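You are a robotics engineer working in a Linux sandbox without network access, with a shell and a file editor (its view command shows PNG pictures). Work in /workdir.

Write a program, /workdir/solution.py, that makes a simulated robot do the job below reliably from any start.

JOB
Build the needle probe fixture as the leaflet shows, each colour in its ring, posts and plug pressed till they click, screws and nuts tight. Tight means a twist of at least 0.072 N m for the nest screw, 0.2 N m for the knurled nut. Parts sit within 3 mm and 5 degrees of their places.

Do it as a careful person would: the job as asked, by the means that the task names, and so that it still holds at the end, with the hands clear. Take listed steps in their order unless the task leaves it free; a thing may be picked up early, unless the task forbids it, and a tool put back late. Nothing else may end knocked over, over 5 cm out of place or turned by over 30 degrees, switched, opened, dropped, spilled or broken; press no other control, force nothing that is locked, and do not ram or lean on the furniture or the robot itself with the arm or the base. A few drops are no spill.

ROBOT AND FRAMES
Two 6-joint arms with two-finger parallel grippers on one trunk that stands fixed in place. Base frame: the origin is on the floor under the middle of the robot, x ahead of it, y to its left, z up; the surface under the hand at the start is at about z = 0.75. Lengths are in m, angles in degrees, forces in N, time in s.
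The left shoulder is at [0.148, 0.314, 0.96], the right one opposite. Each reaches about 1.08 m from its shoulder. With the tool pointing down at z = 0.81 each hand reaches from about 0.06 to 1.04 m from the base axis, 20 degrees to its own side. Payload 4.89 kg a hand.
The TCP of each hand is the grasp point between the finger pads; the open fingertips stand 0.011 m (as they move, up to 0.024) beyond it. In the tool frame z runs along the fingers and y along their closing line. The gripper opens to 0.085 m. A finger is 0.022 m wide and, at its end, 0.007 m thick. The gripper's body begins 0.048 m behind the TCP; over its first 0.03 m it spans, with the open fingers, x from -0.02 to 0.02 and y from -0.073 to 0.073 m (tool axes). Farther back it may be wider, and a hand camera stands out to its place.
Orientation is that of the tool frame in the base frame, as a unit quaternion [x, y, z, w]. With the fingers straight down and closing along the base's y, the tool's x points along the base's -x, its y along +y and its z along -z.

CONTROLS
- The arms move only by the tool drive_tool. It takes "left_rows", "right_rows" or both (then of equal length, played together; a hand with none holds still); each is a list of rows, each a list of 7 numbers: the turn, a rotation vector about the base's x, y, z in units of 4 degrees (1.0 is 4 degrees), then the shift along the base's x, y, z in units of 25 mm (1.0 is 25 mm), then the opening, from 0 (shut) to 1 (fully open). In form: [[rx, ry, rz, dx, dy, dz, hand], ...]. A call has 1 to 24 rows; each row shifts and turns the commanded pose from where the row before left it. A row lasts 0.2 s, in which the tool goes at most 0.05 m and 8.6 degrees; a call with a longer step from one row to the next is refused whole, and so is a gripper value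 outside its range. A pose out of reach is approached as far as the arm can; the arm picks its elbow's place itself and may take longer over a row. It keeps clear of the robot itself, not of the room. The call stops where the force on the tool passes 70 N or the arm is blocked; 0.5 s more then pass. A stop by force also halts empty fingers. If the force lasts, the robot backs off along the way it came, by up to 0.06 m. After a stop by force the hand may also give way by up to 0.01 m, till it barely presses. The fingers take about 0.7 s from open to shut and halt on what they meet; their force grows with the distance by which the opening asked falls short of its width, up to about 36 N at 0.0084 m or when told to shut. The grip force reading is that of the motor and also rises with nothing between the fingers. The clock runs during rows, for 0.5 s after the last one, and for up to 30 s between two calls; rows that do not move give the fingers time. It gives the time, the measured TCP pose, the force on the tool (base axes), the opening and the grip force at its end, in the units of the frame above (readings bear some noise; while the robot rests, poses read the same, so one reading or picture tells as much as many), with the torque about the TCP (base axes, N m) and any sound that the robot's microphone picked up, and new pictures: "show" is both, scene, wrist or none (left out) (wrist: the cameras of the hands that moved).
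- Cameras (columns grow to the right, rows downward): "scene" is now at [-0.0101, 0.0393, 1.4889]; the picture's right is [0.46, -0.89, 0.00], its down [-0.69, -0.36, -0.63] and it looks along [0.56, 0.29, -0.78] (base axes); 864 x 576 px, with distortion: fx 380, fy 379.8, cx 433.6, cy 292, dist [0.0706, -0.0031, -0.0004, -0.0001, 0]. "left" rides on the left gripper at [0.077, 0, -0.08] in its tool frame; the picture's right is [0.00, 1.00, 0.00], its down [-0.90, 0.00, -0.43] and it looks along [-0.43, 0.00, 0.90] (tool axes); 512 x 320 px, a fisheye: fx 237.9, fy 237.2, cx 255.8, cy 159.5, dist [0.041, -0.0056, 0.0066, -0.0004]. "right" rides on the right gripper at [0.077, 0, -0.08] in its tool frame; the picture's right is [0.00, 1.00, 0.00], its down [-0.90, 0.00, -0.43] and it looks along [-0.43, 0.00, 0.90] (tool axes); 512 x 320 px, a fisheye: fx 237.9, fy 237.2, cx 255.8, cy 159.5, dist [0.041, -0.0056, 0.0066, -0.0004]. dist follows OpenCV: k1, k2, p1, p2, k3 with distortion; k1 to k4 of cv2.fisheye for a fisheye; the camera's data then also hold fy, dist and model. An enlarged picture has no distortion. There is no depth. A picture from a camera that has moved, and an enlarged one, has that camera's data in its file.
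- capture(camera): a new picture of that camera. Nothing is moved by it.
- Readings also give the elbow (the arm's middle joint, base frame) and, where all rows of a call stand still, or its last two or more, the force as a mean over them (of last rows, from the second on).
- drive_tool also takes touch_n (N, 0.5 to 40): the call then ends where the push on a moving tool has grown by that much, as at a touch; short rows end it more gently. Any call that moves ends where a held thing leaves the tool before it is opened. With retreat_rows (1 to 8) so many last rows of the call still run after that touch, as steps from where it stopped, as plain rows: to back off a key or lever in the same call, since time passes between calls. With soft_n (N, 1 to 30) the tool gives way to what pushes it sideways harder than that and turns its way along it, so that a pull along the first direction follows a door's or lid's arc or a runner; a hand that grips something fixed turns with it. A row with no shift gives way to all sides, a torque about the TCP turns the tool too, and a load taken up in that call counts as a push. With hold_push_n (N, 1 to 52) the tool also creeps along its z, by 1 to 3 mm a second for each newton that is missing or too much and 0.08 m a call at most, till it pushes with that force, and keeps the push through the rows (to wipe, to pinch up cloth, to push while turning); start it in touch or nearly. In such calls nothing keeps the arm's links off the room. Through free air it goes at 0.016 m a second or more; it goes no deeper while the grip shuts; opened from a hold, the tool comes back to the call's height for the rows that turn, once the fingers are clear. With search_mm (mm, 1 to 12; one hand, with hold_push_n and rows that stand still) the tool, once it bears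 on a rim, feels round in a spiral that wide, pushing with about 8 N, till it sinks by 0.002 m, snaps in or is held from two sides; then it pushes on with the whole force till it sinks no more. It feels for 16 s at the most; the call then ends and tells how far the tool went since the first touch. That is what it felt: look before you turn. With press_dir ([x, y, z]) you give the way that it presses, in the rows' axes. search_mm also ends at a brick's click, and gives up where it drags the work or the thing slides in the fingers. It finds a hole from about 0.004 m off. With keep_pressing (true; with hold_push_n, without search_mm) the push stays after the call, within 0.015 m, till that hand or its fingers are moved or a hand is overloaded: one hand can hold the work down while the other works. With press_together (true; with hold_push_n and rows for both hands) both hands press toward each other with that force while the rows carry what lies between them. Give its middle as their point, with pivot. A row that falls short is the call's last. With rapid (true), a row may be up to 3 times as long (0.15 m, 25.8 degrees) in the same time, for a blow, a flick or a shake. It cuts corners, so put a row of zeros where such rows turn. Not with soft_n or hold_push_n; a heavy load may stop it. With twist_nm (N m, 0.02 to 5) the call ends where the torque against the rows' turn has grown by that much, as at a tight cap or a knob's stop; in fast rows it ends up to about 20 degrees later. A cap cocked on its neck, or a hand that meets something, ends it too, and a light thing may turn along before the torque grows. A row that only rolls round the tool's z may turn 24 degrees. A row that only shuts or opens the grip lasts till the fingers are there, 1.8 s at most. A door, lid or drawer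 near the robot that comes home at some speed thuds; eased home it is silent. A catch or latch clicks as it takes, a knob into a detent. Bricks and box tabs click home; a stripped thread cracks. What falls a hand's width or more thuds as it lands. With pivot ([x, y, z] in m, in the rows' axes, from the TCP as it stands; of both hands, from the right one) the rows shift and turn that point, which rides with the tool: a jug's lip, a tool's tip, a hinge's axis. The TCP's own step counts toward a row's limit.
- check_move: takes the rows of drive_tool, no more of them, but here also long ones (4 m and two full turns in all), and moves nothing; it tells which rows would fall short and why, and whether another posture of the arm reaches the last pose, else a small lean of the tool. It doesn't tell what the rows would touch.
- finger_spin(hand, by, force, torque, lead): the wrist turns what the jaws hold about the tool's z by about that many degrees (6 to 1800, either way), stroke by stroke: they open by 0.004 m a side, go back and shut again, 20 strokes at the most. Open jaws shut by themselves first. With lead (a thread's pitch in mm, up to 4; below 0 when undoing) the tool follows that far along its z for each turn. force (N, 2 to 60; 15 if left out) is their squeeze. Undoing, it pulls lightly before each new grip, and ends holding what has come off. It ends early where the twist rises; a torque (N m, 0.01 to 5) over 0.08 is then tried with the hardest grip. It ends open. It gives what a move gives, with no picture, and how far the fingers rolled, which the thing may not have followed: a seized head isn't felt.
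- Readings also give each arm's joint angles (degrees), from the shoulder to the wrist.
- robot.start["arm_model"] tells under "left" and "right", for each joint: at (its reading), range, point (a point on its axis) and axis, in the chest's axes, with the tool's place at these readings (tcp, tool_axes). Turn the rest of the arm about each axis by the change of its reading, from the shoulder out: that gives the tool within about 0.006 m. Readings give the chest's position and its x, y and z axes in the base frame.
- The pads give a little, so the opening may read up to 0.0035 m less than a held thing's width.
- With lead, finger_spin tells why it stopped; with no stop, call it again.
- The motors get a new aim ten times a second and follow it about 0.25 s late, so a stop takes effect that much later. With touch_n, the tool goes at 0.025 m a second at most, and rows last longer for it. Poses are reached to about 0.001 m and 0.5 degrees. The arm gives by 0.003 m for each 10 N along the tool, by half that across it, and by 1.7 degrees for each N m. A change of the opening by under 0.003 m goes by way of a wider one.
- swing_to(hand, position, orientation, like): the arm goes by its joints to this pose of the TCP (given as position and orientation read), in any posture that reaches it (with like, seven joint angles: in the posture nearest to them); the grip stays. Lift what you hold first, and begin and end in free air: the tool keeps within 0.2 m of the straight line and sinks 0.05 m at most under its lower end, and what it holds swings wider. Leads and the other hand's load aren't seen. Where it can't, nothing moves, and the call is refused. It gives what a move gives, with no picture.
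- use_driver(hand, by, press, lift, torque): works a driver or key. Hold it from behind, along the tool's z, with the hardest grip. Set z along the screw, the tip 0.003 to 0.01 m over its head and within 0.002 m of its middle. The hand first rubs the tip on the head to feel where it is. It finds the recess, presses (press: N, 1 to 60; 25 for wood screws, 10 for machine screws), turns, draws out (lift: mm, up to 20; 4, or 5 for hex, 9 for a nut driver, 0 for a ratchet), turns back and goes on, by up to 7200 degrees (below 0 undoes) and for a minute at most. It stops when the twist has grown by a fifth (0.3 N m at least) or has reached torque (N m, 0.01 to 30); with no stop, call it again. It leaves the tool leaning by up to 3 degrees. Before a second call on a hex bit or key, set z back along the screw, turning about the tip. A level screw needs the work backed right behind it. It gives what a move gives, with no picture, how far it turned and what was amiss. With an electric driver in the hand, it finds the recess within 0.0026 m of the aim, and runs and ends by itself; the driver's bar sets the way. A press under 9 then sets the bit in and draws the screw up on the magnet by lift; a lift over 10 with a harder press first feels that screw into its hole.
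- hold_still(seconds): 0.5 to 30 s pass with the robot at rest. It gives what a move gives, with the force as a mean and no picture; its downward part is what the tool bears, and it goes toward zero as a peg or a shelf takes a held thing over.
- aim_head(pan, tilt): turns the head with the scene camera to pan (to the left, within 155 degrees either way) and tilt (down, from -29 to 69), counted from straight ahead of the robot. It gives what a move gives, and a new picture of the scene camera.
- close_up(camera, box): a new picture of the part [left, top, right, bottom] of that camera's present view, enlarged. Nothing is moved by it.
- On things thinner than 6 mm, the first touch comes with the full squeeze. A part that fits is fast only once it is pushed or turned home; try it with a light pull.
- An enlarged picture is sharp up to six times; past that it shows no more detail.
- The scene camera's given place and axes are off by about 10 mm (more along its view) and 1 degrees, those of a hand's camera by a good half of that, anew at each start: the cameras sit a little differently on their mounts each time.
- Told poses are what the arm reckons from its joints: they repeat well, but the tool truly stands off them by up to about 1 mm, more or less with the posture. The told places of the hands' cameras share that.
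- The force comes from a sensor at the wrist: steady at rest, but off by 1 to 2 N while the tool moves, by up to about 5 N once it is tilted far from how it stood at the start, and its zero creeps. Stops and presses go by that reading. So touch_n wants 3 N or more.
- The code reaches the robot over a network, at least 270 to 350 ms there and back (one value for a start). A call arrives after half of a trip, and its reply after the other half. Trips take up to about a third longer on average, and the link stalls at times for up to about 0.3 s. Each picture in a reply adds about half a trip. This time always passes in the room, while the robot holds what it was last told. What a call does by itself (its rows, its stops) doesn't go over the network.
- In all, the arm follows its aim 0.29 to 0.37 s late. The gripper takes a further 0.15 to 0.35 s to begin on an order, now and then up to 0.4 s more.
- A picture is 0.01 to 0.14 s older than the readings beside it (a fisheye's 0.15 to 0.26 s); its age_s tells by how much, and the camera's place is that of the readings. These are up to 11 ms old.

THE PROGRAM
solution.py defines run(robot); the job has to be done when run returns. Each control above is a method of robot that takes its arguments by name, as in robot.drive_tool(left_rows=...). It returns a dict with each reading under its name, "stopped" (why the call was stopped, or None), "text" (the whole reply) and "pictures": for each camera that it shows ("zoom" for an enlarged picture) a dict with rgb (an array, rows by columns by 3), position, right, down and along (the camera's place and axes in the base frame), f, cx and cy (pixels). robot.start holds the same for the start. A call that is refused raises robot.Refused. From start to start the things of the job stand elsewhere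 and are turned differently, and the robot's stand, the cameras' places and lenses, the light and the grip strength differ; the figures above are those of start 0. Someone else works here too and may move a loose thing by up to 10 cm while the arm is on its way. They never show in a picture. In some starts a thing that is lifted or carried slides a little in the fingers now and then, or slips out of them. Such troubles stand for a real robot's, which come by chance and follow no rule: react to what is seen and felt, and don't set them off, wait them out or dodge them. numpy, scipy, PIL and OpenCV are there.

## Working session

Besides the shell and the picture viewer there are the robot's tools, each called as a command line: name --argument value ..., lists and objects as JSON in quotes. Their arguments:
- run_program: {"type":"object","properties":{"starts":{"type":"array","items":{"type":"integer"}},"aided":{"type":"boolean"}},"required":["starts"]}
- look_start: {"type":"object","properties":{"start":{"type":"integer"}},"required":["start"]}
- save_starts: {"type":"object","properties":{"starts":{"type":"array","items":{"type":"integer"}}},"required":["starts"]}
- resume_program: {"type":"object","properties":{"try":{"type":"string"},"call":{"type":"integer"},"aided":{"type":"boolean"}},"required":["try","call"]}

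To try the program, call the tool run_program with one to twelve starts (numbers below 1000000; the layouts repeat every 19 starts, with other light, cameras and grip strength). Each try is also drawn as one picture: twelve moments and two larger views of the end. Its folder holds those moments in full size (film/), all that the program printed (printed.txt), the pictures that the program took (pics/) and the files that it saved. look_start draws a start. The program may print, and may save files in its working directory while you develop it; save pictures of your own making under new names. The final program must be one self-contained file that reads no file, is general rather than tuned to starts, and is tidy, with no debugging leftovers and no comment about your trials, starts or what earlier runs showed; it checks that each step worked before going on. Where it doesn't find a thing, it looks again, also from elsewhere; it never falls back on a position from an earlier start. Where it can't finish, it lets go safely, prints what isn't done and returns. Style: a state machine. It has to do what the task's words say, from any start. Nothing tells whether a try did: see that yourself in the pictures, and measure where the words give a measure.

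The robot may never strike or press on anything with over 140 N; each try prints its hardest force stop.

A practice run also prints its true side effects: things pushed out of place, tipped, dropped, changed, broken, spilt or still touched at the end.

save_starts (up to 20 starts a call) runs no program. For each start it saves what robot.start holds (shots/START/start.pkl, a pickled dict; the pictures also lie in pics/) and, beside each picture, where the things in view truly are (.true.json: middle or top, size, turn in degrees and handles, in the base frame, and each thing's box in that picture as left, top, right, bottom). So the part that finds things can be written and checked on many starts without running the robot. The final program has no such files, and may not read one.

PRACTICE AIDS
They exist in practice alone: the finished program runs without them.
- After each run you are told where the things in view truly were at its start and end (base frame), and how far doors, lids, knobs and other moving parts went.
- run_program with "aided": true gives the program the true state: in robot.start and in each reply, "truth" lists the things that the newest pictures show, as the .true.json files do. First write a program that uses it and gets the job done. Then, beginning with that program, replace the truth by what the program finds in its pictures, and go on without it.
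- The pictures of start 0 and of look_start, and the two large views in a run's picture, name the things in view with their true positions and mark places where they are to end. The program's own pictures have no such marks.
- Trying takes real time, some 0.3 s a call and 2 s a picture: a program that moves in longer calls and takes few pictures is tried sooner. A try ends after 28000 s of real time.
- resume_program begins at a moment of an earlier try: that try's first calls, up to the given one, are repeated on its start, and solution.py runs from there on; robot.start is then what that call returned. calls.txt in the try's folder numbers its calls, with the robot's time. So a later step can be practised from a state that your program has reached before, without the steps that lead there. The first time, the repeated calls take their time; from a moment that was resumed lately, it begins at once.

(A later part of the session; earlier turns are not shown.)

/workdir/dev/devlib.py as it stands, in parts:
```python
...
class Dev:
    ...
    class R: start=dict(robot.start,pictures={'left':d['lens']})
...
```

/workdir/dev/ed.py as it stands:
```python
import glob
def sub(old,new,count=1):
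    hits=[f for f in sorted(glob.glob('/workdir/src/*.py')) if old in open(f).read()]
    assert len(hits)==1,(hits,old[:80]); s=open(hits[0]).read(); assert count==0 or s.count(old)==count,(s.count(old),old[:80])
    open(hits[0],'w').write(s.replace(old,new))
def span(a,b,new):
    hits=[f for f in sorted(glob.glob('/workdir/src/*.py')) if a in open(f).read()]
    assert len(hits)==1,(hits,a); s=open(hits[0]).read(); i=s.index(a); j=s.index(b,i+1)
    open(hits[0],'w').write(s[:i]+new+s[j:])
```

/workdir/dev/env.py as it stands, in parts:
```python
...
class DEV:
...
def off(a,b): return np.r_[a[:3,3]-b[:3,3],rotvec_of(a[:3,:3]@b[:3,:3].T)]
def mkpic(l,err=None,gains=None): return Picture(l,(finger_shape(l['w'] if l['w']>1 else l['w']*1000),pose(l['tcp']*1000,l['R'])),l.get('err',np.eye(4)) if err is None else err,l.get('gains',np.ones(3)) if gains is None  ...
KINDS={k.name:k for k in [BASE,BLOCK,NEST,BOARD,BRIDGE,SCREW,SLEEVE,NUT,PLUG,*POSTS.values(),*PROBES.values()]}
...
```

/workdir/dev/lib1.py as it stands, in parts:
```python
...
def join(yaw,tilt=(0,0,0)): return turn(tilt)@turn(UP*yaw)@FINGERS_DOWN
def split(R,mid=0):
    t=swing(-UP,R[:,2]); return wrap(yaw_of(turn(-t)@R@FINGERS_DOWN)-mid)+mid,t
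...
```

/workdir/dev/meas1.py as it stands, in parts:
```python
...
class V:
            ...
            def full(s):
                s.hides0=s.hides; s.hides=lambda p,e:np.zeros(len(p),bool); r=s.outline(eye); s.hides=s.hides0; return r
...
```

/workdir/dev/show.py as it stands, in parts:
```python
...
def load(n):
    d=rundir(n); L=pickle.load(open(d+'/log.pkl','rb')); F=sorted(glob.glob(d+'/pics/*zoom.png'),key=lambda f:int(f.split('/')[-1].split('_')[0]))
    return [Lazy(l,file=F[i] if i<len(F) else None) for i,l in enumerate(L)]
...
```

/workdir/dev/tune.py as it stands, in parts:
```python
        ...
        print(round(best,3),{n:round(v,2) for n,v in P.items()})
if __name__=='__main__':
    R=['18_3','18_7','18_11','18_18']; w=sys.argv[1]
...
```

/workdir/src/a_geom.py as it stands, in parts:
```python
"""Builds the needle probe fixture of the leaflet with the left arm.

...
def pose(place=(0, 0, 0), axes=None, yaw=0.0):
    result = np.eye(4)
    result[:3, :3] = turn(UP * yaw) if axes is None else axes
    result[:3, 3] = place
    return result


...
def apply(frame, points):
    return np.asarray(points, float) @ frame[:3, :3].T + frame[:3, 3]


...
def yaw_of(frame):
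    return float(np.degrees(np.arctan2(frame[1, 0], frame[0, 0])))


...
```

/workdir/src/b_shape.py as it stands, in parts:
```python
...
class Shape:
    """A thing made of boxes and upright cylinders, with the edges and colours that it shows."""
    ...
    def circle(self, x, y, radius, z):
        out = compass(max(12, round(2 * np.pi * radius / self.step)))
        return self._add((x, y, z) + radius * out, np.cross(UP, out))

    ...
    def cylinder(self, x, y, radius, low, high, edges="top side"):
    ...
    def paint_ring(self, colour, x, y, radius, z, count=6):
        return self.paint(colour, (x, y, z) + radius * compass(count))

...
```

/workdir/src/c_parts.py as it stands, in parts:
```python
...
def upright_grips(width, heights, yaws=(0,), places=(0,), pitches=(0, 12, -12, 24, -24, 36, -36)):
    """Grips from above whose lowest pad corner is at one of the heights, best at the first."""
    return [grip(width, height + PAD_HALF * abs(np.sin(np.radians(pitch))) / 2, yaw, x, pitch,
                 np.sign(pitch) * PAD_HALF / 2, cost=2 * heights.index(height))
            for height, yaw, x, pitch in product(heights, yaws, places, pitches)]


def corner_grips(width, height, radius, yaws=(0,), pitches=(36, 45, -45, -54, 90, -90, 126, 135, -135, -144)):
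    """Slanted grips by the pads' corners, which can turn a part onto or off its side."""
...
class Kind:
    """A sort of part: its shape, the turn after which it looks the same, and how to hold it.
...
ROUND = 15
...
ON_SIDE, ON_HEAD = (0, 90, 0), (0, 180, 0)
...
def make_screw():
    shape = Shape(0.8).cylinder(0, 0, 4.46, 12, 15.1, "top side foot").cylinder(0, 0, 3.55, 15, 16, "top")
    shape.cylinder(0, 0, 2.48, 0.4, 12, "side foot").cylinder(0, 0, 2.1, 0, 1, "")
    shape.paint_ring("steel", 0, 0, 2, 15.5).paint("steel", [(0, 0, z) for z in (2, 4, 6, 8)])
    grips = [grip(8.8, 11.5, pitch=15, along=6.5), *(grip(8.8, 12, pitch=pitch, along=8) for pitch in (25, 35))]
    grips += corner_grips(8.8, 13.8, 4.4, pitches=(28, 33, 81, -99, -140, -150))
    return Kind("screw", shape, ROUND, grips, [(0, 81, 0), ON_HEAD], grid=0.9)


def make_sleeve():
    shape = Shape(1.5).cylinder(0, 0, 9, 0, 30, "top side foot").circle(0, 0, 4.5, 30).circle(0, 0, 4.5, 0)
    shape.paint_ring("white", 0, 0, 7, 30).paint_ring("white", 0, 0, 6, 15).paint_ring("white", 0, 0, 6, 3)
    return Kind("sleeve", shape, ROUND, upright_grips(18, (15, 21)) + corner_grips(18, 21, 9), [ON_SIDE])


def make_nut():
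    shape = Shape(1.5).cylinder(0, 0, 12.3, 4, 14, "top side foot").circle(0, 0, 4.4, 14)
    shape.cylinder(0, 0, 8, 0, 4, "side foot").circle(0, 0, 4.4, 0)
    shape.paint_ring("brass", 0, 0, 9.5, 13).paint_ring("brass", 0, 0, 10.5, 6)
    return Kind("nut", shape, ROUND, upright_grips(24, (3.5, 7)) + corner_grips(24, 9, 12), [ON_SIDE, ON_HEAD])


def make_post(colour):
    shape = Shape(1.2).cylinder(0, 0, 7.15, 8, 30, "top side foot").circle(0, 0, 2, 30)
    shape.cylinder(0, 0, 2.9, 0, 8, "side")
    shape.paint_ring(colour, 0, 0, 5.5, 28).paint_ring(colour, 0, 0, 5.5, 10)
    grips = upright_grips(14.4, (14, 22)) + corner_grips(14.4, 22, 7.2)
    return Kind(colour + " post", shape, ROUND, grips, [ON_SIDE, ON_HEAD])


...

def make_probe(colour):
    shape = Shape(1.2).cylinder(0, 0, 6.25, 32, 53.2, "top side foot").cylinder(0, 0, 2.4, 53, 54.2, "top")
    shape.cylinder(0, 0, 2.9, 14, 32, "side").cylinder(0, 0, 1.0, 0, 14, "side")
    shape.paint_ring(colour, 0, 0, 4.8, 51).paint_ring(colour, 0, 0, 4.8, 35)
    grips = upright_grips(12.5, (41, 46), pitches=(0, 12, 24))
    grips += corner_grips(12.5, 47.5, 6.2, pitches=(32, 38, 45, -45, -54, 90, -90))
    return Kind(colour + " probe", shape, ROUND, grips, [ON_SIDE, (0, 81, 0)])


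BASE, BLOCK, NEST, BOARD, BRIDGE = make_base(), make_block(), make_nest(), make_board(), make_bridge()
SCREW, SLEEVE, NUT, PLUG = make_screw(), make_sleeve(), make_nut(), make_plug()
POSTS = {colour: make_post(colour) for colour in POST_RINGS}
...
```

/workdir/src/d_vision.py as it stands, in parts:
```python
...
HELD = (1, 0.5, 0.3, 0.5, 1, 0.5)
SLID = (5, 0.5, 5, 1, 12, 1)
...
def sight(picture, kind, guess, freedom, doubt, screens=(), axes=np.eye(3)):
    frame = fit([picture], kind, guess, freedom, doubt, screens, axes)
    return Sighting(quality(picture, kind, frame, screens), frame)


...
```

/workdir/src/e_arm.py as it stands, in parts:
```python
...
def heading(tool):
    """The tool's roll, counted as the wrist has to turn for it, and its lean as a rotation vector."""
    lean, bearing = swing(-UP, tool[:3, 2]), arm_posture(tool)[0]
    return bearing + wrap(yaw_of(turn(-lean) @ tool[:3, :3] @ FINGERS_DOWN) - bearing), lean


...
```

View /tmp/a.png

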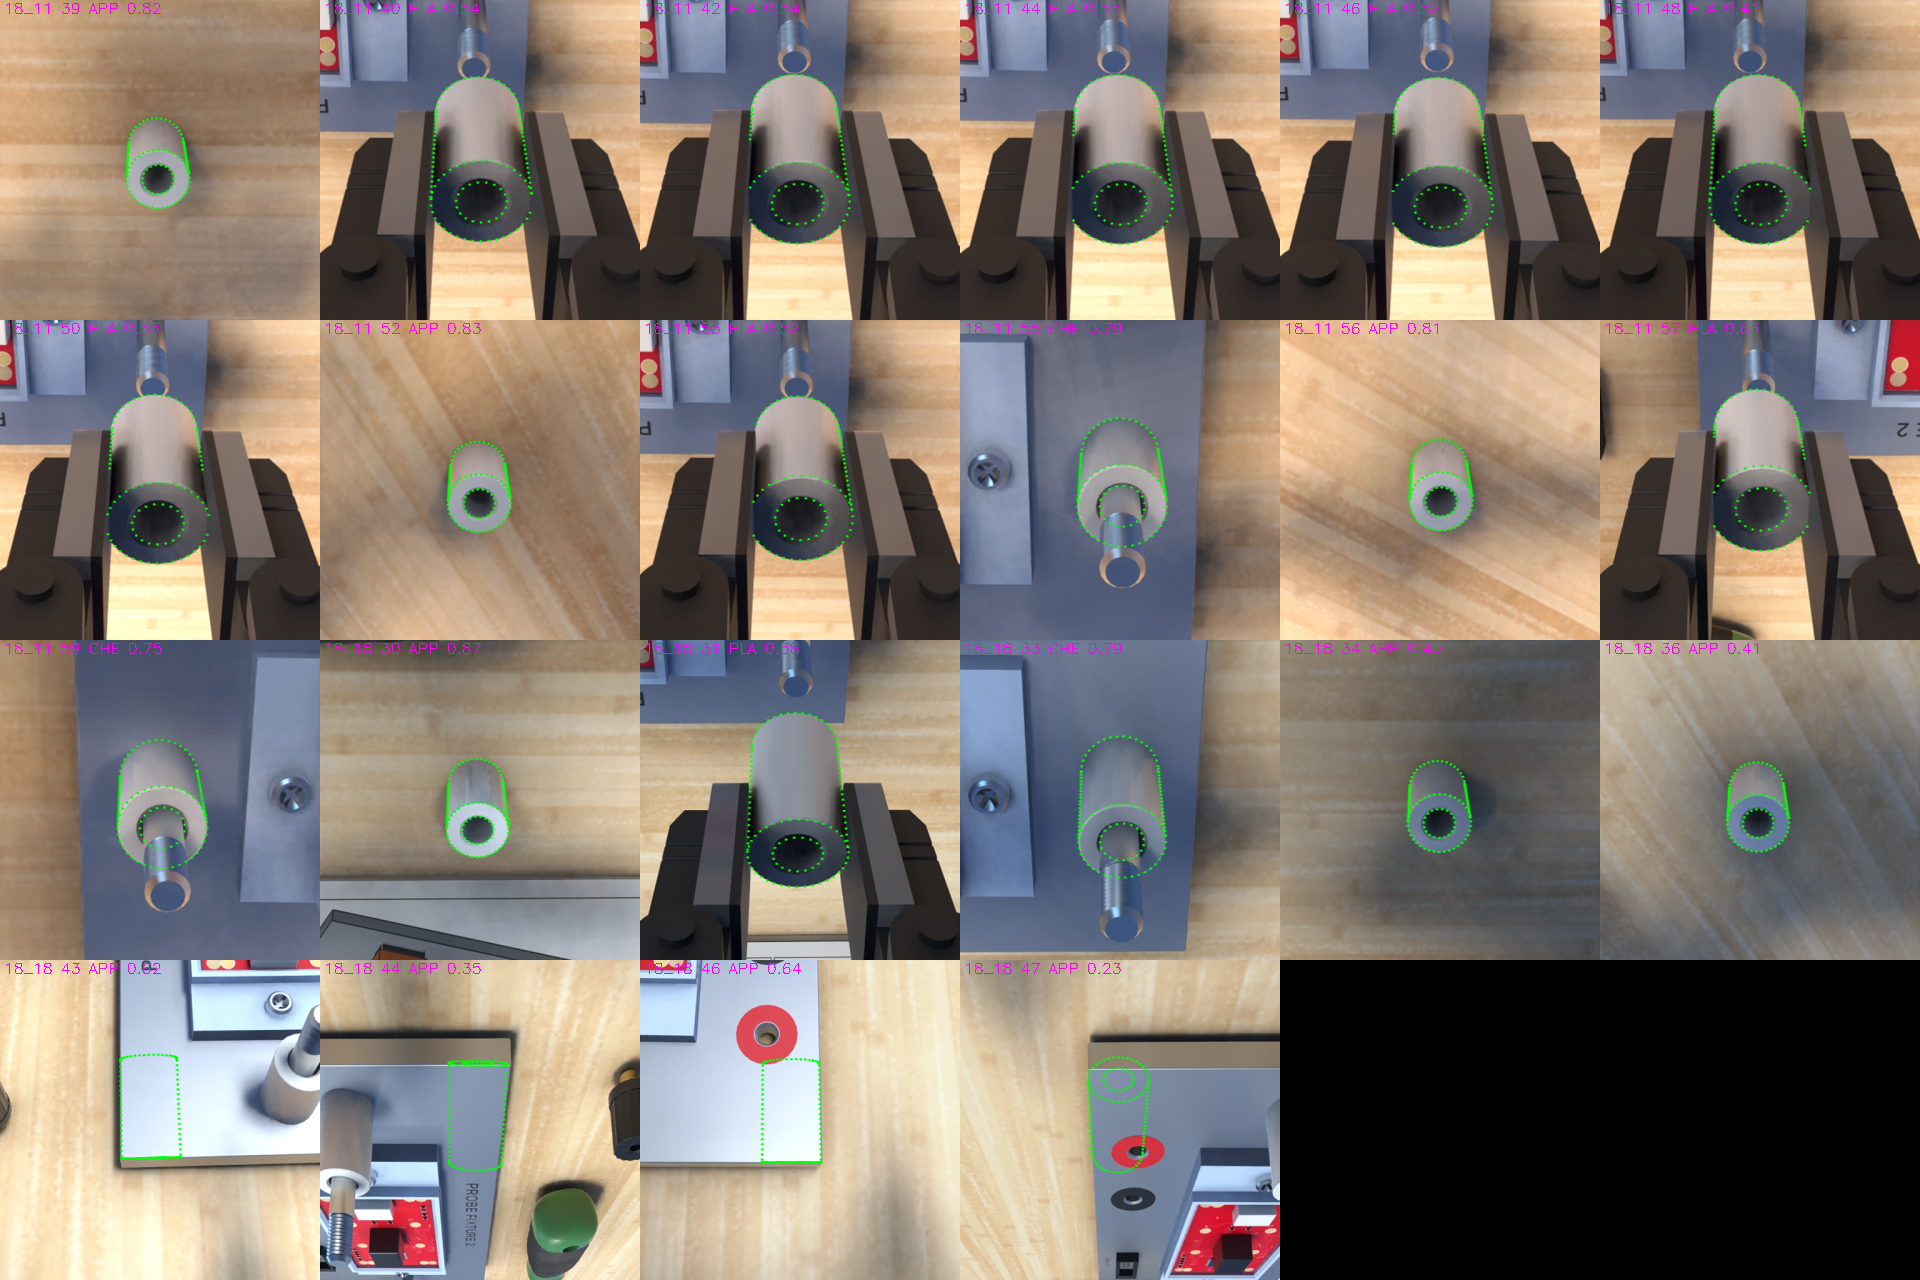

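```bash
cd /workdir; awk '$1>=975 && $1<=1112' runs/018_start11/trace.txt | grep -v " pic " | cut -c1-190
```

```text
976      . [524.2 760.3 868.2] y-23 l15 w85.1 g0.2 F[0.5, -0.7, 0.1] M[0.13, 0.14, 0.02] 
976   seen 0.80 [-0.2  0.1 -1.1 -0.3 -0.4 -0.1]
976 GRASP 3 board
979      . [524.2 760.4 868.3] y-23 l15 w85.1 g0.1 F[0.2, -0.4, 0.7] M[0.09, 0.12, 0.02] 
981      . [524.1 760.3 868.3] y-23 l15 w29.0 g0.1 F[0.1, -0.1, 0.9] M[0.05, 0.1, 0.01] 
986      . [523.9 760.6 789.5] y-23 l15 w29.0 g0.0 F[0.6, -0.5, 0.8] M[0.1, 0.17, 0.02] 
987      . [523.9 760.7 789.4] y-23 l15 w15.2 g39.8 F[0.1, 0.1, 0.4] M[0.03, 0.11, 0.01] 
990      . [524.1 760.4 881.9] y-23 l15 w14.9 g40.2 F[0.1, 0.0, -0.3] M[0.03, 0.07, 0.01] 
990 PLACE 3 board
994      . [679.  350.9 871.2] y90 l0 w14.9 g39.8 F[-0.6, 0.1, 0.2] M[-0.02, -0.03, 0.0] 
994     steady 0.64 slid 0.64 [ 0.7 -0.5  0.5 -0.4  0.7 -0.1]
994   in hand board 0.64 [ 0.7 -0.5  0.4 -0.2  0.7 -0. ]
994   base 0.79 [-0.7 -0.5  0.   0.   0.  -0.4]
994 base moved [-0.7 -0.5  0.   0.   0.  -0.4]
998      . [679.  351.  871.1] y90 l1 w14.9 g39.9 F[-0.8, -0.6, -0.3] M[0.08, -0.08, 0.01] 
1002      . [678.7 349.5 803.1] y90 l1 w14.9 g39.8 F[0.5, -1.6, -0.9] M[0.09, 0.12, -0.13] stopped in row 14 (left hand): the force on the tool changed by as much as was asked; the commanded
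1002   seat board 3.10
1005      . [678.6 350.8 872.1] y90 l1 w14.9 g39.6 F[0.0, 0.2, -0.9] M[-0.05, 0.01, 0.01] 
1005     steady 0.65 slid 0.65 [ 0.   0.1  0.3 -0.1 -0.2  0.1]
1005   in hand board 0.65 [ 0.   0.1  0.2  0.  -0.2  0.1]
1005   base 0.78 [ 0.2 -0.1  0.   0.   0.   0. ]
1008      . [679.1 349.9 870.7] y90 l0 w14.9 g40.1 F[-0.7, -0.5, -0.5] M[0.06, -0.06, 0.01] 
1013      . [678.9 349.8 802.5] y90 l0 w14.9 g39.9 F[0.2, -1.0, -0.7] M[0.11, -0.04, -0.13] stopped in row 15 (left hand): the force on the tool changed by as much as was asked; the commande
1013   seat board 2.27
1015      . [678.6 350.3 872. ] y90 l0 w14.9 g40.2 F[0.2, -0.2, -0.9] M[0.04, 0.06, 0.01] 
1015     steady 0.65 slid 0.65 [-0.1  0.2 -0.1 -0.3  0.  -0. ]
1015   in hand board 0.65 [-0.1  0.2 -0.1 -0.1  0.  -0. ]
1015   base 0.77 [0.1 0.3 0.  0.  0.  0. ]
1018      . [679.5 350.7 871. ] y90 l1 w14.9 g39.5 F[-0.5, -0.7, 0.3] M[0.1, -0.04, 0.01] 
1023      . [679.1 350.  803. ] y90 l0 w14.9 g39.7 F[-3.6, -1.6, 1.7] M[0.09, 0.04, -0.11] stopped in row 15 (left hand): the force on the tool changed by as much as was asked; the commanded
1023   seat board 2.90
1025      . [679.7 350.6 872.1] y90 l1 w14.9 g39.4 F[-0.4, -0.7, -1.0] M[0.11, -0.04, 0.0] 
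1025     steady 0.64 slid 0.64 [-0.  -0.1 -0.  -0.3  0.  -0.2]
1025   in hand board 0.64 [-0.  -0.1 -0.  -0.1  0.  -0.2]
1025   base 0.76 [0.1 0.1 0.  0.  0.  0. ]
1028      . [679.3 351.6 871.1] y90 l1 w14.9 g40.0 F[0.0, -0.5, -0.3] M[0.07, 0.04, 0.01] 
1033      . [678.9 350.7 804.7] y90 l1 w14.9 g40.0 F[-0.1, -1.2, 0.8] M[0.02, 0.0, 0.03] stopped in row 13 (left hand): the force on the tool changed by as much as was asked; the commanded p
1033   seat board 4.61
1035      . [678.4 352.  871.8] y90 l1 w14.9 g40.0 F[-0.1, 0.1, 0.1] M[-0.01, 0.01, 0.01] 
1035     steady 0.66 slid 0.67 [-0.1  0.3  0.1  0.3 -0.1  0.1]
1035   in hand board 0.66 [-0.   0.3  0.1 -0.2 -0.1  0. ]
1035   base 0.79 [-0.2  0.1  0.   0.   0.   0. ]
1038      . [677.9 350.5 871.4] y90 l1 w14.9 g39.6 F[0.1, -0.2, -0.5] M[0.02, 0.02, 0.0] 
1043      . [678.3 349.6 801.2] y90 l1 w14.9 g40.0 F[-0.3, -0.7, 1.5] M[0.03, -0.02, -0.02] stopped in row 16 (left hand): the force on the tool changed by as much as was asked; the commande
1043   seat board 1.02
1045      . [677.6 350.5 801. ] y90 l1 w19.5 g0.0 F[-1.0, 0.1, 0.0] M[-0.01, -0.12, 0.01] 
1047      . [677.1 350.3 866.7] y90 l1 w20.1 g0.1 F[0.1, -0.2, 0.2] M[0.01, 0.03, 0.0] 
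1047 CHECK 3 board
1049      . [677.2 350.4 866.5] y90 l1 w85.1 g0.2 F[0.1, -0.2, 0.3] M[0.01, 0.04, 0.01] 
1049   check board 0.87 [-0.7 -0.2  0.7  0.1  0.4 -0.8]
1049   fitted board True 0.72
1049 CHOOSE 3 board
1049 APPROACH 4 sleeve
1049   plan 0.54 aside False tool [800.7 447.3 789. ] -0.00 [ 0. -0.  0.] goal -0.06 [ 0. -0.  0.]
1054      . [802.2 446.4 866.7] y0 l0 w85.1 g0.0 F[-0.2, -0.9, 0.3] M[0.1, -0.01, 0.02] 
1054   seen 0.82 [-0.2 -0.1  0.   0.   0.  -0. ]
1054 GRASP 4 sleeve
1056      . [799.8 447.7 866.6] y15 l0 w85.1 g0.0 F[-0.1, -0.4, -0.7] M[0.06, 0.02, 0.01] 
1058      . [799.8 447.7 866.7] y15 l1 w32.3 g0.1 F[0.3, -0.7, -0.4] M[0.1, 0.07, 0.01] 
1063      . [799.9 448.  788.8] y15 l1 w32.3 g0.1 F[-0.5, -0.9, 0.7] M[0.13, -0.04, 0.02] 
1064      . [799.9 448.  788.9] y15 l1 w18.2 g39.9 F[-0.4, -0.7, 0.7] M[0.09, -0.03, 0.02] 
1067      . [799.9 447.5 880.4] y15 l0 w18.2 g39.8 F[-0.3, -0.3, 0.2] M[0.02, -0.02, 0.0] 
1067 PLACE 4 sleeve
1069      . [678.6 435.4 881.8] y0 l0 w18.2 g40.0 F[-0.3, 0.3, 0.1] M[-0.05, -0.01, 0.01] 
1069     steady 0.49 slid 0.54 [-0.9  0.3  1.9 -0.1  1.6  0. ]
1069   in hand sleeve 0.54 [-0.9  0.3  1.9 -0.1  1.6  0. ]
1069   base 0.79 [-0.3 -0.1  0.   0.   0.  -0.1]
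1072      . [677.3 435.3 882.6] y0 l1 w18.2 g39.8 F[-0.5, 0.5, -0.3] M[-0.07, -0.05, 0.01] 
1078      . [677.9 434.8 802. ] y0 l1 w18.2 g39.6 F[-0.8, -0.4, 4.9] M[0.0, 0.03, 0.03] 
1079      . [678.2 434.8 801.9] y0 l1 w17.5 g40.1 F[-1.6, -0.8, 7.5] M[0.04, -0.05, 0.02] 
1079   seat sleeve -1.96
1082      . [677.5 434.8 884.3] y0 l1 w17.5 g39.7 F[-0.6, 0.3, -0.5] M[-0.05, -0.05, 0.0] 
1082     steady 0.54 slid 0.54 [ 0.2 -0.4 -0.2 -0.3  0.7  0. ]
1082   in hand sleeve 0.54 [ 0.1 -0.4 -0.1 -0.1  0.7  0. ]
1082   base 0.80 [-0.3  0.   0.   0.   0.  -0.1]
1085      . [677.  435.7 883.3] y0 l2 w17.5 g39.7 F[-0.6, -0.5, 0.3] M[0.07, -0.07, 0.01] 
1090      . [677.6 435.5 812.8] y0 l2 w17.5 g39.7 F[0.6, -0.5, -0.2] M[0.05, -0.02, 0.0] stopped in row 19 (left hand): the force on the tool changed by as much as was asked; the commanded p
1090   seat sleeve 9.02
1092      . [676.9 436.  883.8] y0 l2 w17.5 g40.0 F[-0.2, -0.7, -0.9] M[0.08, -0.02, 0.0] 
1092     steady 0.55 slid 0.55 [ 0.7 -0.   0.1 -0.1  0.2  0. ]
1092   in hand sleeve 0.55 [ 0.7 -0.   0.  -0.   0.2  0. ]
1092   base 0.80 [-0.6  0.1  0.   0.   0.   0.1]
1092 base moved [-0.6  0.1  0.   0.   0.   0.1]
1095      . [677.  434.7 882.2] y0 l3 w17.5 g39.7 F[-0.2, -0.5, -0.1] M[0.06, 0.01, 0.01] 
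1101      . [677.8 434.8 802. ] y0 l3 w17.5 g39.9 F[-1.1, -0.2, 5.0] M[-0.01, 0.06, 0.01] 
1102      . [677.9 434.8 802. ] y0 l3 w17.5 g40.0 F[-1.8, 0.2, 7.2] M[-0.06, 0.07, 0.01] 
1102   seat sleeve -1.83
1105      . [677.1 434.8 884. ] y0 l3 w17.5 g40.2 F[-0.3, 0.0, 0.1] M[-0.01, -0.01, 0.01] 
1105     steady 0.52 slid 0.52 [-0.6 -0.  -0.1 -0.1  0.   0. ]
1105   in hand sleeve 0.52 [-0.7 -0.  -0.1 -0.   0.1  0. ]
1105   base 0.82 [ 0.2 -0.2  0.   0.   0.  -0. ]
1108      . [676.1 436.4 882.9] y-0 l3 w17.5 g39.9 F[-0.1, -0.2, 0.2] M[0.02, 0.02, 0.0] 
1112      . [676.7 436.  842. ] y-0 l3 w17.5 g40.1 F[1.2, -0.5, -0.6] M[-0.06, 0.03, 0.0] stopped in row 13 (left hand): the force on the tool changed by as much as was asked; the commanded 
1112   seat sleeve 38.25
```

```bash
cd /workdir/dev; python3 - <<'E'
from ed import *
span('def make_probe','BASE, BLOCK, NEST','''def make_probe(colour):
    shape = Shape(1.2).cylinder(0, 0, 6.25, 31.4, 52.3, "top side foot").cylinder(0, 0, 5.3, 52, 53.5, "top")
    shape.cylinder(0, 0, 2.45, 53, 54.1, "top").circle(0, 0, 1.45, 54.1)
    shape.cylinder(0, 0, 3, 12, 31.4, "side foot").cylinder(0, 0, 0.65, 0, 12, "side")
    shape.paint_ring(colour, 0, 0, 4.8, 50).paint_ring(colour, 0, 0, 4.8, 35)
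    grips = upright_grips(12.5, (41, 46), pitches=(0, 12, 24))
    grips += corner_grips(12.5, 47, 6.2, pitches=(32, 38, 45, -45, -54, 90, -90))
    return Kind(colour + " probe", shape, ROUND, grips, [ON_SIDE])


''')
sub('cylinder(0, 0, 9, 0, 30, "top side foot").circle(0, 0, 4.5, 30).circle(0, 0, 4.5, 0)','cylinder(0, 0, 9, 0.4, 29.7, "top side foot").circle(0, 0, 4.55, 29.7).circle(0, 0, 4.55, 0.4)')
sub('cylinder(0, 0, 12.3, 4, 14, "top side foot").circle(0, 0, 4.4, 14)','cylinder(0, 0, 12.5, 4.4, 13.9, "top side foot").circle(0, 0, 4.3, 13.9)')
sub('shape.cylinder(0, 0, 8, 0, 4, "side foot").circle(0, 0, 4.4, 0)','shape.cylinder(0, 0, 8, 0, 4.4, "side foot").circle(0, 0, 4.3, 0)')
sub('cylinder(0, 0, 7.15, 8, 30, "top side foot").circle(0, 0, 2, 30)','cylinder(0, 0, 7.1, 7.9, 29.9, "top side foot").circle(0, 0, 1.95, 29.9)')
sub('''cylinder(0, 0, 4.46, 12, 15.1, "top side foot").cylinder(0, 0, 3.55, 15, 16, "top")
    shape.cylinder(0, 0, 2.48, 0.4, 12, "side foot").cylinder(0, 0, 2.1, 0, 1, "")''','''cylinder(0, 0, 4.46, 11.8, 15.05, "top side foot").cylinder(0, 0, 3.64, 15, 16, "top")
    shape.circle(0, 0, 2.86, 16).cylinder(0, 0, 2.52, 1.2, 11.8, "side foot").cylinder(0, 0, 2, 0, 2, "")''')
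E
cat > inhand.py <<'E'
from env import *
DEV.quiet=True
TN={'nest':'board nest','board':'target board','bridge':'probe bridge','sleeve':'spacer sleeve','nut':'knurled nut','screw':'nest screw','red post':'red binding post','black post':'black binding post'}
def true_of(l,k,T):
    c=apply(T,k.corners.mean(0)); n=TN.get(k.name,k.name.replace(' probe',' needle probe'))
    ts=[t for t in l['truth'] or [] if t['name']==n and np.linalg.norm(np.array(t['centre'])*1000-c)<30]
    return (np.array(ts[0]['centre'])*1000-c,ts[0]['tilt']) if ts else (np.full(3,np.nan),-1)
if __name__=='__main__':
  np.set_printoptions(precision=1)
  for r in sys.argv[1].split(','):
    L=load(r)
    for i,l in enumerate(L):
        if l['tag'][:3]=='PLA' and L[i-1]['tag'][:3]=='APP' and l['file'] and (len(sys.argv)<3 or sys.argv[2] in l['kind']):
            k=KINDS[l['kind']]; p=mkpic(l); tool=pose(l['tcp']*1000,l['R']); g=l['guess']; R=l['R']
            d,tilt=true_of(l,k,g); m=k.corners.mean(0)
            a=sight(p,k,g,HELD,1.2,axes=R); b=sight(p,k,a.pose,SLID,1,axes=R)
            f=lambda s: f"{s.quality:.2f} {R.T@(apply(s.pose,m)-apply(g,m))} {(R.T@off(s.pose,g)[3:])[1]:.1f}"
            print(r,i,k.name,'true',R.T@d,tilt,'| held',f(a),'| slid',f(b))
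E
python3 inhand.py 18_3,18_7,18_11,18_18
```

```text
18_3 13 bridge true [-0.1  0.4 -0.6] 0 | held 0.78 [ 0.9 -0.1 -1. ] -0.3 | slid 0.79 [ 1.  -0.1 -1.2] -0.3
18_3 15 nest true [-1.4  0.3 -0.4] 1 | held 0.73 [-0.6  0.7 -0.2] -0.2 | slid 0.73 [-0.6  0.7 -0.2] -0.2
18_3 19 screw true [ 0.1 -0.6 -0.1] 1 | held 0.68 [0.5 0.4 0. ] 0.2 | slid 0.68 [ 0.7  0.4 -0.3] 0.7
18_3 24 screw true [-0.9 -0.  -0.4] 1 | held 0.68 [-1.3 -0.4 -0.1] -0.1 | slid 0.71 [-1.  -0.5 -0.6] -0.5
18_3 29 board true [-0.4  0.4  0.5] 0 | held 0.64 [ 0.7 -0.2  0.3] -0.4 | slid 0.64 [ 0.7 -0.2  0.3] -0.5
18_3 33 sleeve true [-0.9  0.5  0.4] 1 | held 0.65 [ 0.5 -0.   0. ] 0.1 | slid 0.65 [ 0.5 -0.  -0. ] 0.1
18_3 37 sleeve true [-1.6  0.  -0.2] 1 | held 0.66 [-0.1 -0.2  0. ] -0.0 | slid 0.67 [-0.2 -0.2  0.2] 0.1
18_3 41 bridge true [-0.8  0.   0.6] 0 | held 0.84 [-0.3 -0.3  0.4] -0.0 | slid 0.84 [-0.3 -0.3  0.4] -0.0
18_3 46 nut true [-0.7  0.   0.1] 1 | held 0.47 [ 1.2 -0.2  0.1] 0.2 | slid 0.49 [ 0.8 -0.2  0.9] 0.3
18_3 52 nut true [-1.2 -0.4  0.3] 1 | held 0.49 [ 0.6 -0.3  0. ] -0.0 | slid 0.50 [ 0.8 -0.4 -0.2] 0.4
18_3 57 black probe true [-1.1 -0.3 -0.7] 1 | held 0.66 [-1.  -0.6 -0. ] -0.1 | slid 0.65 [-1.2 -0.6  0.3] 0.0
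18_3 65 green probe true [ 0.7 -0.6 -1. ] 0 | held 0.69 [-0.1  0.1 -0. ] 0.2 | slid 0.69 [ 0.2  0.1 -0.5] 0.0
18_3 69 red probe true [-0.1 -0.9 -0.8] 1 | held 0.70 [-0.2  0.1  0. ] -0.2 | slid 0.71 [-0.5  0.1  0.6] -0.1
18_3 73 yellow probe true [-0.6  0.6  0.5] 1 | held 0.68 [-0.1  0.9  0. ] -0.4 | slid 0.71 [-0.7  1.   1. ] -0.0
18_3 77 red probe true [-1.8 -0.   0.2] 1 | held 0.63 [-0.2 -0.2  0. ] -0.3 | slid 0.65 [-0.7 -0.2  0.9] -0.0
18_3 83 yellow probe true [-1.2 -0.8 -0.7] 1 | held 0.69 [-0.6  0.1 -0. ] -0.1 | slid 0.70 [-0.8  0.1  0.3] 0.0
18_3 89 green probe true [-0.4 -0.4 -0.3] 0 | held 0.66 [-0.6  0.3 -0. ] -0.2 | slid 0.67 [-0.9  0.3  0.5] -0.1
18_3 93 white probe true [-1.1 -1.1 -0.3] 0 | held 0.37 [-0.7 -0.2 -0. ] -0.4 | slid 0.38 [-1.2 -0.2  0.7] -0.2
18_3 97 plug true [nan nan nan] -1 | held 0.60 [ 0.7 -0.5  0.1] -0.4 | slid 0.72 [-1.5 -0.   3.6] 0.2
18_3 101 black post true [nan nan nan] -1 | held 0.59 [-0.1 -0.5  0.1] -0.3 | slid 0.61 [-1.4 -0.4  2.1] 2.0
18_3 105 red post true [-0.9  0.4  1.2] 0 | held 0.42 [ 0.5 -0.4  0.1] -0.4 | slid 0.44 [-0.7 -0.4  1.9] 1.1
18_7 13 nest true [-0.3  0.2 -0.6] 1 | held 0.83 [ 0.6 -0.2  0.7] 0.1 | slid 0.83 [ 0.6 -0.2  0.8] 0.0
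18_7 17 screw true [-0.8 -0.8 -0.6] 1 | held 0.71 [-0.7  0.6 -0. ] 0.0 | slid 0.72 [-0.7  0.6  0.1] 0.1
18_7 22 screw true [-0.2  0.8 -0.5] 2 | held 0.69 [0.7 0.1 0.1] 0.0 | slid 0.67 [0.2 0.  0.8] 0.1
18_7 27 board true [-0.3 -0.3 -0.7] 1 | held 0.66 [0.2 0.3 0.1] 0.4 | slid 0.66 [0.2 0.3 0.1] 0.5
18_7 31 sleeve true [-1.   0.6 -2.1] 0 | held 0.66 [-0.1  0.3 -0.1] 0.8 | slid 0.67 [-0.2  0.3 -0.2] 1.5
18_7 36 sleeve true [ 0.2  0.3 -1.7] 0 | held 0.69 [0.3 0.5 0. ] 0.7 | slid 0.69 [0.1 0.5 0.3] 1.2
18_7 40 bridge true [ 0.9  0.2 -1. ] 1 | held 0.84 [0.7 0.2 0.8] -0.1 | slid 0.84 [0.7 0.2 0.8] -0.1
18_7 46 bridge true [-0.   0.6 -0.7] 1 | held 0.80 [0.5 0.3 0.2] 0.3 | slid 0.80 [0.5 0.3 0.2] 0.3
18_7 53 bridge true [ 1.   0.3 -1.9] 1 | held 0.84 [ 0.9  0.2 -0.7] 0.1 | slid 0.84 [ 0.9  0.1 -0.7] 0.2
18_7 59 bridge true [-0.3  0.7  0.1] 0 | held 0.82 [0.4 0.4 1.2] 0.1 | slid 0.82 [0.3 0.4 1.3] 0.0
18_7 63 nut true [ 0.8 -0.1 -1.2] 0 | held 0.48 [1.4 0.6 0.1] -0.1 | slid 0.48 [1.2 0.6 0.4] -0.3
18_7 68 nut true [-0.7  0.2 -0.8] 0 | held 0.46 [0.4 0.8 0.1] 0.1 | slid 0.47 [-0.1  0.8  0.8] -0.1
18_7 75 black probe true [-1.4 -0.6 -1.3] 1 | held 0.68 [-0.9  0.2  0. ] -0.3 | slid 0.71 [-1.7  0.2  1.3] 0.2
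18_7 81 green probe true [ 0.5 -1.3 -1.6] 1 | held 0.67 [-0.3  0.6  0. ] 0.0 | slid 0.68 [-0.5  0.6  0.3] 0.2
18_7 87 red probe true [ 0.9 -0.3 -0.5] 1 | held 0.66 [0.2 0.5 0.1] -0.3 | slid 0.69 [-0.4  0.5  1. ] -0.0
18_7 97 yellow probe true [-1.4 -0.6 -1.4] 1 | held 0.67 [-1.4  0.4 -0. ] -0.5 | slid 0.68 [-2.   0.4  0.8] -0.4
18_7 107 red probe true [-0.1 -0.5 -1.5] 1 | held 0.67 [-0.1  0.1 -0. ] -0.0 | slid 0.69 [-0.3  0.1  0.2] 0.1
18_7 115 yellow probe true [-0.6 -0.6 -1.3] 1 | held 0.66 [-1.2  0.6 -0.1] -0.2 | slid 0.66 [-1.2  0.6 -0.1] -0.3
18_7 128 yellow probe true [-0.  -0.8 -1.4] 2 | held 0.61 [-0.5  0.2  0. ] -0.6 | slid 0.67 [-1.   0.3  0.6] -0.5
18_7 138 green probe true [-0.5 -0.9 -1.7] 1 | held 0.64 [-0.9  0.6 -0.1] 0.2 | slid 0.65 [-1.   0.6  0.2] 0.4
18_7 148 white probe true [-0.  -0.9 -1. ] 0 | held 0.29 [0.2 0.4 0.1] -0.4 | slid 0.30 [-0.3  0.5  0.7] -0.2
18_7 150 white probe true [-0.1 -0.  -1.5] 1 | held 0.32 [-0.5  0.7  0. ] -0.2 | slid 0.33 [-0.8  0.7  0.5] -0.1
18_7 152 white probe true [-0.1 -0.9  0.1] 2 | held 0.29 [-0.4  0.2  0. ] -0.9 | slid 0.33 [-1.4  0.3  1.4] -0.6
18_7 159 white probe true [ 0.6 -0.1 -0.7] 0 | held 0.07 [ 0.5  0.  -0. ] 0.1 | slid 0.10 [ 1.3  0.  -0.9] 1.0
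18_7 161 white probe true [-0.2 -0.3 -0.8] 0 | held 0.06 [-0.2  0.6 -0. ] 0.0 | slid 0.09 [ 0.8  0.6 -0.9] 1.7
18_7 165 white probe true [-0.6 -1.2  0.1] 2 | held 0.25 [-0.4 -0.2 -0.1] 0.2 | slid 0.26 [-0.5 -0.1  0.2] 1.3
18_11 13 nest true [-0.5 -0.2  0.2] 0 | held 0.71 [0.7 0.2 0.4] 0.7 | slid 0.71 [0.6 0.2 0.5] 0.7
18_11 17 screw true [ 0.8 -0.4 -0.2] 3 | held 0.57 [0.6 0.  0. ] 0.0 | slid 0.57 [ 1.  -0.  -0.5] 0.7
18_11 22 screw true [ 0.1 -0.1 -0.1] 2 | held 0.72 [0.5 0.5 0. ] 0.1 | slid 0.76 [ 0.6  0.5 -0.2] 0.4
18_11 28 board true [-0.   0.   0.2] 1 | held 0.64 [ 0.6 -0.5  0.4] 0.7 | slid 0.64 [ 0.6 -0.6  0.5] 0.7
18_11 40 sleeve true [-0.3 -0.3 -0.4] 0 | held 0.50 [ 0.   0.1 -0.1] 0.3 | slid 0.52 [-0.8  0.2  1.1] 2.1
18_11 53 sleeve true [ 0.1 -0.4 -1. ] 0 | held 0.51 [-0.1 -0.4 -0.1] 0.2 | slid 0.50 [-0.5 -0.4  0.5] 1.2
18_11 57 sleeve true [ 1.1 -0.8  1. ] 1 | held 0.60 [ 1.3 -0.2  0.2] -0.6 | slid 0.62 [ 1.  -0.1  0.6] -0.5
18_11 61 bridge true [ 1.4  0.3 -0.1] 0 | held 0.81 [ 1.9 -0.2 -0.7] -0.1 | slid 0.81 [ 2.  -0.2 -0.7] -0.1
18_11 65 nut true [ 0.7  0.  -1.1] 0 | held 0.50 [ 0.3 -0.  -0. ] -0.1 | slid 0.50 [ 0.5 -0.1 -0.3] -0.2
18_11 70 nut true [-0.1 -0.4 -0. ] 1 | held 0.49 [ 0.3 -0.4 -0. ] -0.0 | slid 0.50 [ 0.9 -0.4 -0.7] 0.6
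18_11 75 black probe true [-0.3 -0.1  0.3] 1 | held 0.64 [-0.4 -0.4  0. ] -0.3 | slid 0.66 [-1.3 -0.4  1.5] 0.2
18_11 102 black post true [nan nan nan] -1 | held 0.60 [-0.4  0.4  0. ] 0.1 | slid 0.61 [-1.2  0.4  1.4] 1.3
18_18 13 nest true [ 0.1 -0.3  0.2] 0 | held 0.76 [0.5 0.  1.1] 0.2 | slid 0.76 [0.4 0.  1.2] 0.2
18_18 17 screw true [-0.3 -0.6 -0.6] 0 | held 0.67 [0.3 0.2 0. ] 0.1 | slid 0.68 [ 0.4  0.2 -0.1] 0.4
18_18 22 screw true [ 0.7 -0.   0.1] 1 | held 0.77 [-0.  -0.7  0. ] 0.0 | slid 0.78 [-0.1 -0.7  0. ] -0.1
18_18 27 board true [-1.7  0.4 -1.2] 0 | held 0.61 [-0.1 -0.7 -0.2] -0.3 | slid 0.62 [-0.  -0.8 -0.2] -0.4
18_18 31 sleeve true [-1.5  0.8 -0.2] 0 | held 0.55 [-0.1 -0.5  0.1] -0.2 | slid 0.59 [-0.8 -0.4  1.2] 1.7
```

```bash
cd /workdir/dev; cat > bases.py <<'E'
from env import *
for r in sys.argv[1].split(','):
    out=[];last=''
    for i,l in enumerate(load(r)):
        if l.get('kind')=='base' and (l['tag']!=last or 'screw' in last or 'nut' in last or 'sleeve' in last):
            last=l['tag']; out.append(f"{l['tag'].split()[-1][:3]} y{heading(pose(l['tcp']*1000,l['R']))[0]:.0f} {l['q']:.2f} {l['pose'][0,3]%10:.1f} {l['pose'][1,3]-350:.1f} {yaw_of(l['pose'])+90:.1f}")
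    print(r,' | '.join(out[:24]))
E
python3 bases.py 18_3,18_7; cd ..; awk '$1>=850 && $1<=1200' runs/018_start7/trace.txt | grep -E "seat|check|fitted|put back|base moved|in hand" | cut -c1-150;  awk '$1>=425 && $1<=445 || $1>=610 && $1<=680' runs/018_start11/trace.txt | cut -c1-190
```

```text
18_3 nes y90 0.78 9.1 -0.4 0.0 | scr y90 0.84 9.4 -0.7 -0.1 | scr y-90 0.82 8.5 -0.3 0.3 | boa y0 0.84 7.5 -1.0 -0.2 | sle y-0 0.83 7.6 -1.2 -0.2 | sle y0 0.84 7.5 -0.9 -0.2 | bri y-90 0.77 7.7 -1.3 -0.4 | nut y-1 0.84 7.2 -1.2 -0.2 | nut y-0 0.80 7.3 -0.6 -0.1 | pro y0 0.88 7.6 -1.0 -0.2 | pro y75 0.84 7.8 -0.7 -0.1 | pro y75 0.82 7.9 -0.6 -0.1 | pro y74 0.80 7.6 -0.5 -0.1 | pro y0 0.81 7.3 -0.8 -0.3 | pro y45 0.85 7.5 -0.7 -0.1 | pro y45 0.86 7.4 -0.3 -0.1 | pro y45 0.82 7.8 -0.7 -0.2 | plu y-0 0.87 7.5 -0.7 -0.3 | pos y-0 0.84 7.2 -0.9 -0.4 | pos y-30 0.84 7.0 -1.0 -0.3
18_7 nes y-90 0.72 9.4 -0.3 -0.1 | scr y90 0.88 9.3 -0.3 0.0 | scr y-90 0.81 8.9 0.3 0.2 | boa y0 0.84 8.3 0.2 -0.1 | sle y-0 0.82 8.3 -0.1 -0.1 | sle y-0 0.82 8.2 0.1 -0.1 | bri y-90 0.00 8.8 0.1 -0.3 | nut y0 0.78 8.0 -0.2 -0.1 | nut y-0 0.84 8.0 0.4 -0.0 | pro y0 0.87 8.2 0.2 -0.3 | pro y75 0.79 8.1 0.4 -0.2 | pro y75 0.83 8.3 0.4 -0.1 | pro y75 0.80 8.3 0.4 -0.1 | pro y0 0.83 8.0 0.1 -0.3 | pro y45 0.87 8.1 0.3 -0.2 | pro y45 0.87 8.0 0.6 -0.2 | pro y45 0.82 8.1 0.5 -0.2
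855   check screw 0.64 [-0.4  0.   0.5 -0.1 -0.2 -0. ]
855   fitted screw True 0.55
876   in hand board 0.66 [0.3 0.3 0.1 0.1 0.4 0.2]
876 base moved [-0.6 -0.1  0.   0.   0.  -0.4]
884   seat board 0.40
890   check board 0.84 [-0.2  0.   0.5  0.  -0.1 -0.1]
890   fitted board True 0.47
909   in hand sleeve 0.67 [-0.2  0.3 -0.1  0.1 -0.3  0. ]
918   seat sleeve -0.75
924   check sleeve 0.83 [-0.1  0.4 -0.2  0.  -0.2 -0. ]
924   fitted sleeve True -0.16
948   in hand sleeve 0.67 [ 0.2  0.5  0.1  0.2 -0.2  0. ]
957   seat sleeve -0.60
962   check sleeve 0.79 [ 0.2  0.3  0.7  0.  -0.5  0. ]
962   fitted sleeve True 0.71
986   in hand bridge 0.84 [ 0.7  0.2  0.8 -0.1 -0.1 -0.1]
1004 put back bridge
1041   in hand bridge 0.80 [ 0.5  0.3  0.2 -0.4  0.3  0. ]
1060 put back bridge
1100   in hand bridge 0.84 [ 0.9  0.2 -0.7 -0.4  0.1 -0.2]
1121 put back bridge
1159   in hand bridge 0.82 [ 0.4  0.4  1.2 -0.3  0.1 -0.2]
1167   seat bridge 0.05
1172   check bridge 0.87 [ 0.4 -0.5 -0.  -0.1  0.1  0.1]
1172   fitted bridge True -0.05
1193   in hand nut 0.48 [ 1.4  0.5  0.1  0.  -0.2  0. ]
1200   seat nut 0.48
426      . [679.5 292.7 798.9] y-89 l13 w8.9 g39.3 F[-0.3, -0.9, -0.1] M[0.07, -0.02, 0.03] stopped in row 17 (left hand): the force on the tool changed by as much as was asked; the commande
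426   seat screw 0.11
428      . [679.5 292.7 798.9] y-90 l13 w13.9 g0.1 F[-0.4, -0.6, -0.1] M[0.09, -0.05, 0.02] 
430      . [679.1 293.  868.3] y-89 l13 w13.9 g0.1 F[-0.1, 0.8, -0.9] M[-0.14, 0.01, -0.01] 
430 CHECK 2 screw
432      . [679.1 292.9 868.3] y-89 l13 w85.1 g0.0 F[-0.1, -0.1, -0.6] M[0.01, 0.01, 0.0] 
432    pic 24 CHECK screw
432   check screw 0.64 [-0.5 -0.1  3.8  0.  -0.2  0. ]
432 TURN_SCREW 2 screw
435      . [680.4 292.  867.7] y-90 l8 w11.9 g0.1 F[0.0, -0.6, -0.3] M[0.09, 0.02, -0.02] 
441      . [680.6 292.1 797.6] y-90 l8 w11.9 g0.5 F[-0.9, 0.5, 0.0] M[-0.09, -0.04, 0.0] stopped in row 20 (left hand): the force on the tool changed by as much as was asked; the commanded p
441   screw touch 1.05
442      . [680.7 291.4 798.8] y-75 l8 w11.9 g0.0 F[-0.4, 0.6, -0.3] M[-0.08, -0.03, 0.01] 
614      . [680.7 291.8 797.4] y-75 l8 w11.9 g0.1 F[-0.2, -1.0, 0.0] M[0.04, -0.03, 0.0] 
615      . [680.7 291.9 797.4] y-75 l8 w11.9 g0.0 F[-0.6, -1.4, 0.6] M[0.06, -0.04, -0.01] 
617      . [680.1 291.5 797.4] y-75 l8 w8.9 g39.5 F[-3.1, -0.8, 0.8] M[-0.01, 0.0, 0.0] 
619      . [680.6 292.1 799.8] y-89 l7 w0.0 g30.0 F[-0.1, -0.5, 0.2] M[0.08, -0.01, 0.0] stopped in row 3 (left hand): the held thing left the tool; the commanded pose is now the measured on
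619   stroke 48 0
620      . [680.5 292.1 799.8] y-89 l7 w11.9 g0.0 F[-0.1, -0.1, -0.1] M[0.02, 0.01, 0.01] 
622      . [681.3 291.7 797.2] y-74 l8 w11.9 g0.0 F[-1.0, 0.5, -0.4] M[-0.07, -0.11, 0.03] 
630      . [679.2 291.6 799.8] y-96 l8 w0.0 g32.1 F[-0.1, -0.4, 1.5] M[0.14, 0.0, 0.01] stopped in row 24 (left hand): the held thing left the tool; the commanded pose is now the measured on
632      . [679.2 291.6 799.8] y-96 l8 w11.9 g0.1 F[0.1, -0.6, 0.2] M[0.1, 0.04, 0.0] 
633      . [681.2 291.4 797.1] y-74 l8 w11.9 g0.0 F[0.0, -0.4, 0.0] M[0.07, 0.03, 0.01] 
635      . [680.3 291.7 797.6] y-75 l8 w8.9 g39.9 F[-3.7, -1.3, 0.8] M[0.19, 0.01, 0.01] 
636      . [679.2 291.3 797.9] y-88 l8 w8.3 g40.0 F[-2.0, 1.1, -0.5] M[-0.02, -0.02, -0.02] stopped in row 3 (left hand): the torque grew by the amount asked; the commanded pose is now the m
636   stroke 4 1
638      . [679.2 291.2 797.9] y-88 l8 w11.9 g0.0 F[-1.0, 0.0, -0.3] M[-0.01, -0.1, 0.02] 
640      . [681.  291.8 797.5] y-75 l8 w11.9 g0.1 F[-0.8, -0.1, -0.1] M[0.02, -0.09, 0.02] 
645      . [680.7 291.7 799.8] y-90 l8 w0.0 g32.2 F[-0.2, -0.7, -0.2] M[0.07, 0.0, 0.0] stopped in row 15 (left hand): the held thing left the tool; the commanded pose is now the measured on
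647      . [680.5 291.7 799.8] y-90 l8 w11.9 g0.2 F[-0.6, 0.1, -0.8] M[-0.04, -0.06, 0.02] 
648      . [680.1 291.7 797.3] y-75 l8 w11.9 g0.1 F[-0.6, -0.2, 0.5] M[0.05, -0.07, 0.02] 
650      . [679.9 291.6 797.5] y-75 l8 w8.9 g39.7 F[-0.5, -0.1, 0.8] M[0.01, 0.03, -0.01] 
652      . [680.2 291.5 799.7] y-90 l8 w0.0 g32.0 F[-0.1, 0.1, 1.2] M[0.06, -0.01, 0.01] stopped in row 3 (left hand): the held thing left the tool; the commanded pose is now the measured on
652   stroke 4 0
654      . [680.  291.5 799.8] y-90 l8 w11.9 g0.1 F[-1.2, 0.0, 0.3] M[0.01, -0.16, 0.03] 
656      . [680.7 291.8 798.1] y-75 l8 w11.9 g0.1 F[0.0, -1.1, 0.7] M[0.01, 0.0, -0.01] 
664      . [678.7 292.3 801.2] y-99 l8 w0.0 g34.4 F[0.3, 0.4, 3.3] M[0.06, 0.05, -0.01] 
670      . [680.3 291.9 797.4] y-75 l8 w11.9 g0.1 F[0.3, -0.5, 0.0] M[-0.04, 0.04, -0.01] 
671      . [680.4 291.9 797.6] y-75 l8 w11.9 g0.0 F[0.4, -0.3, 0.7] M[0.01, 0.1, -0.01] 
672      . [680.3 292.1 799.5] y-75 l8 w0.0 g30.0 F[-2.0, -0.4, 4.9] M[0.2, 0.02, 0.02] 
674      . [680.2 291.9 799.8] y-89 l8 w0.0 g32.7 F[0.1, 0.4, 0.8] M[-0.02, 0.11, -0.01] stopped in row 4 (left hand): the held thing left the tool; the commanded pose is now the measured on
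674   stroke 4 0
676      . [680.2 292.1 799.7] y-88 l8 w11.9 g0.0 F[0.5, -0.1, 0.2] M[0.03, 0.08, -0.01] 
677      . [681.2 291.7 797.2] y-75 l8 w11.9 g0.2 F[-0.1, -0.3, 0.2] M[0.05, 0.03, 0.01] 
```

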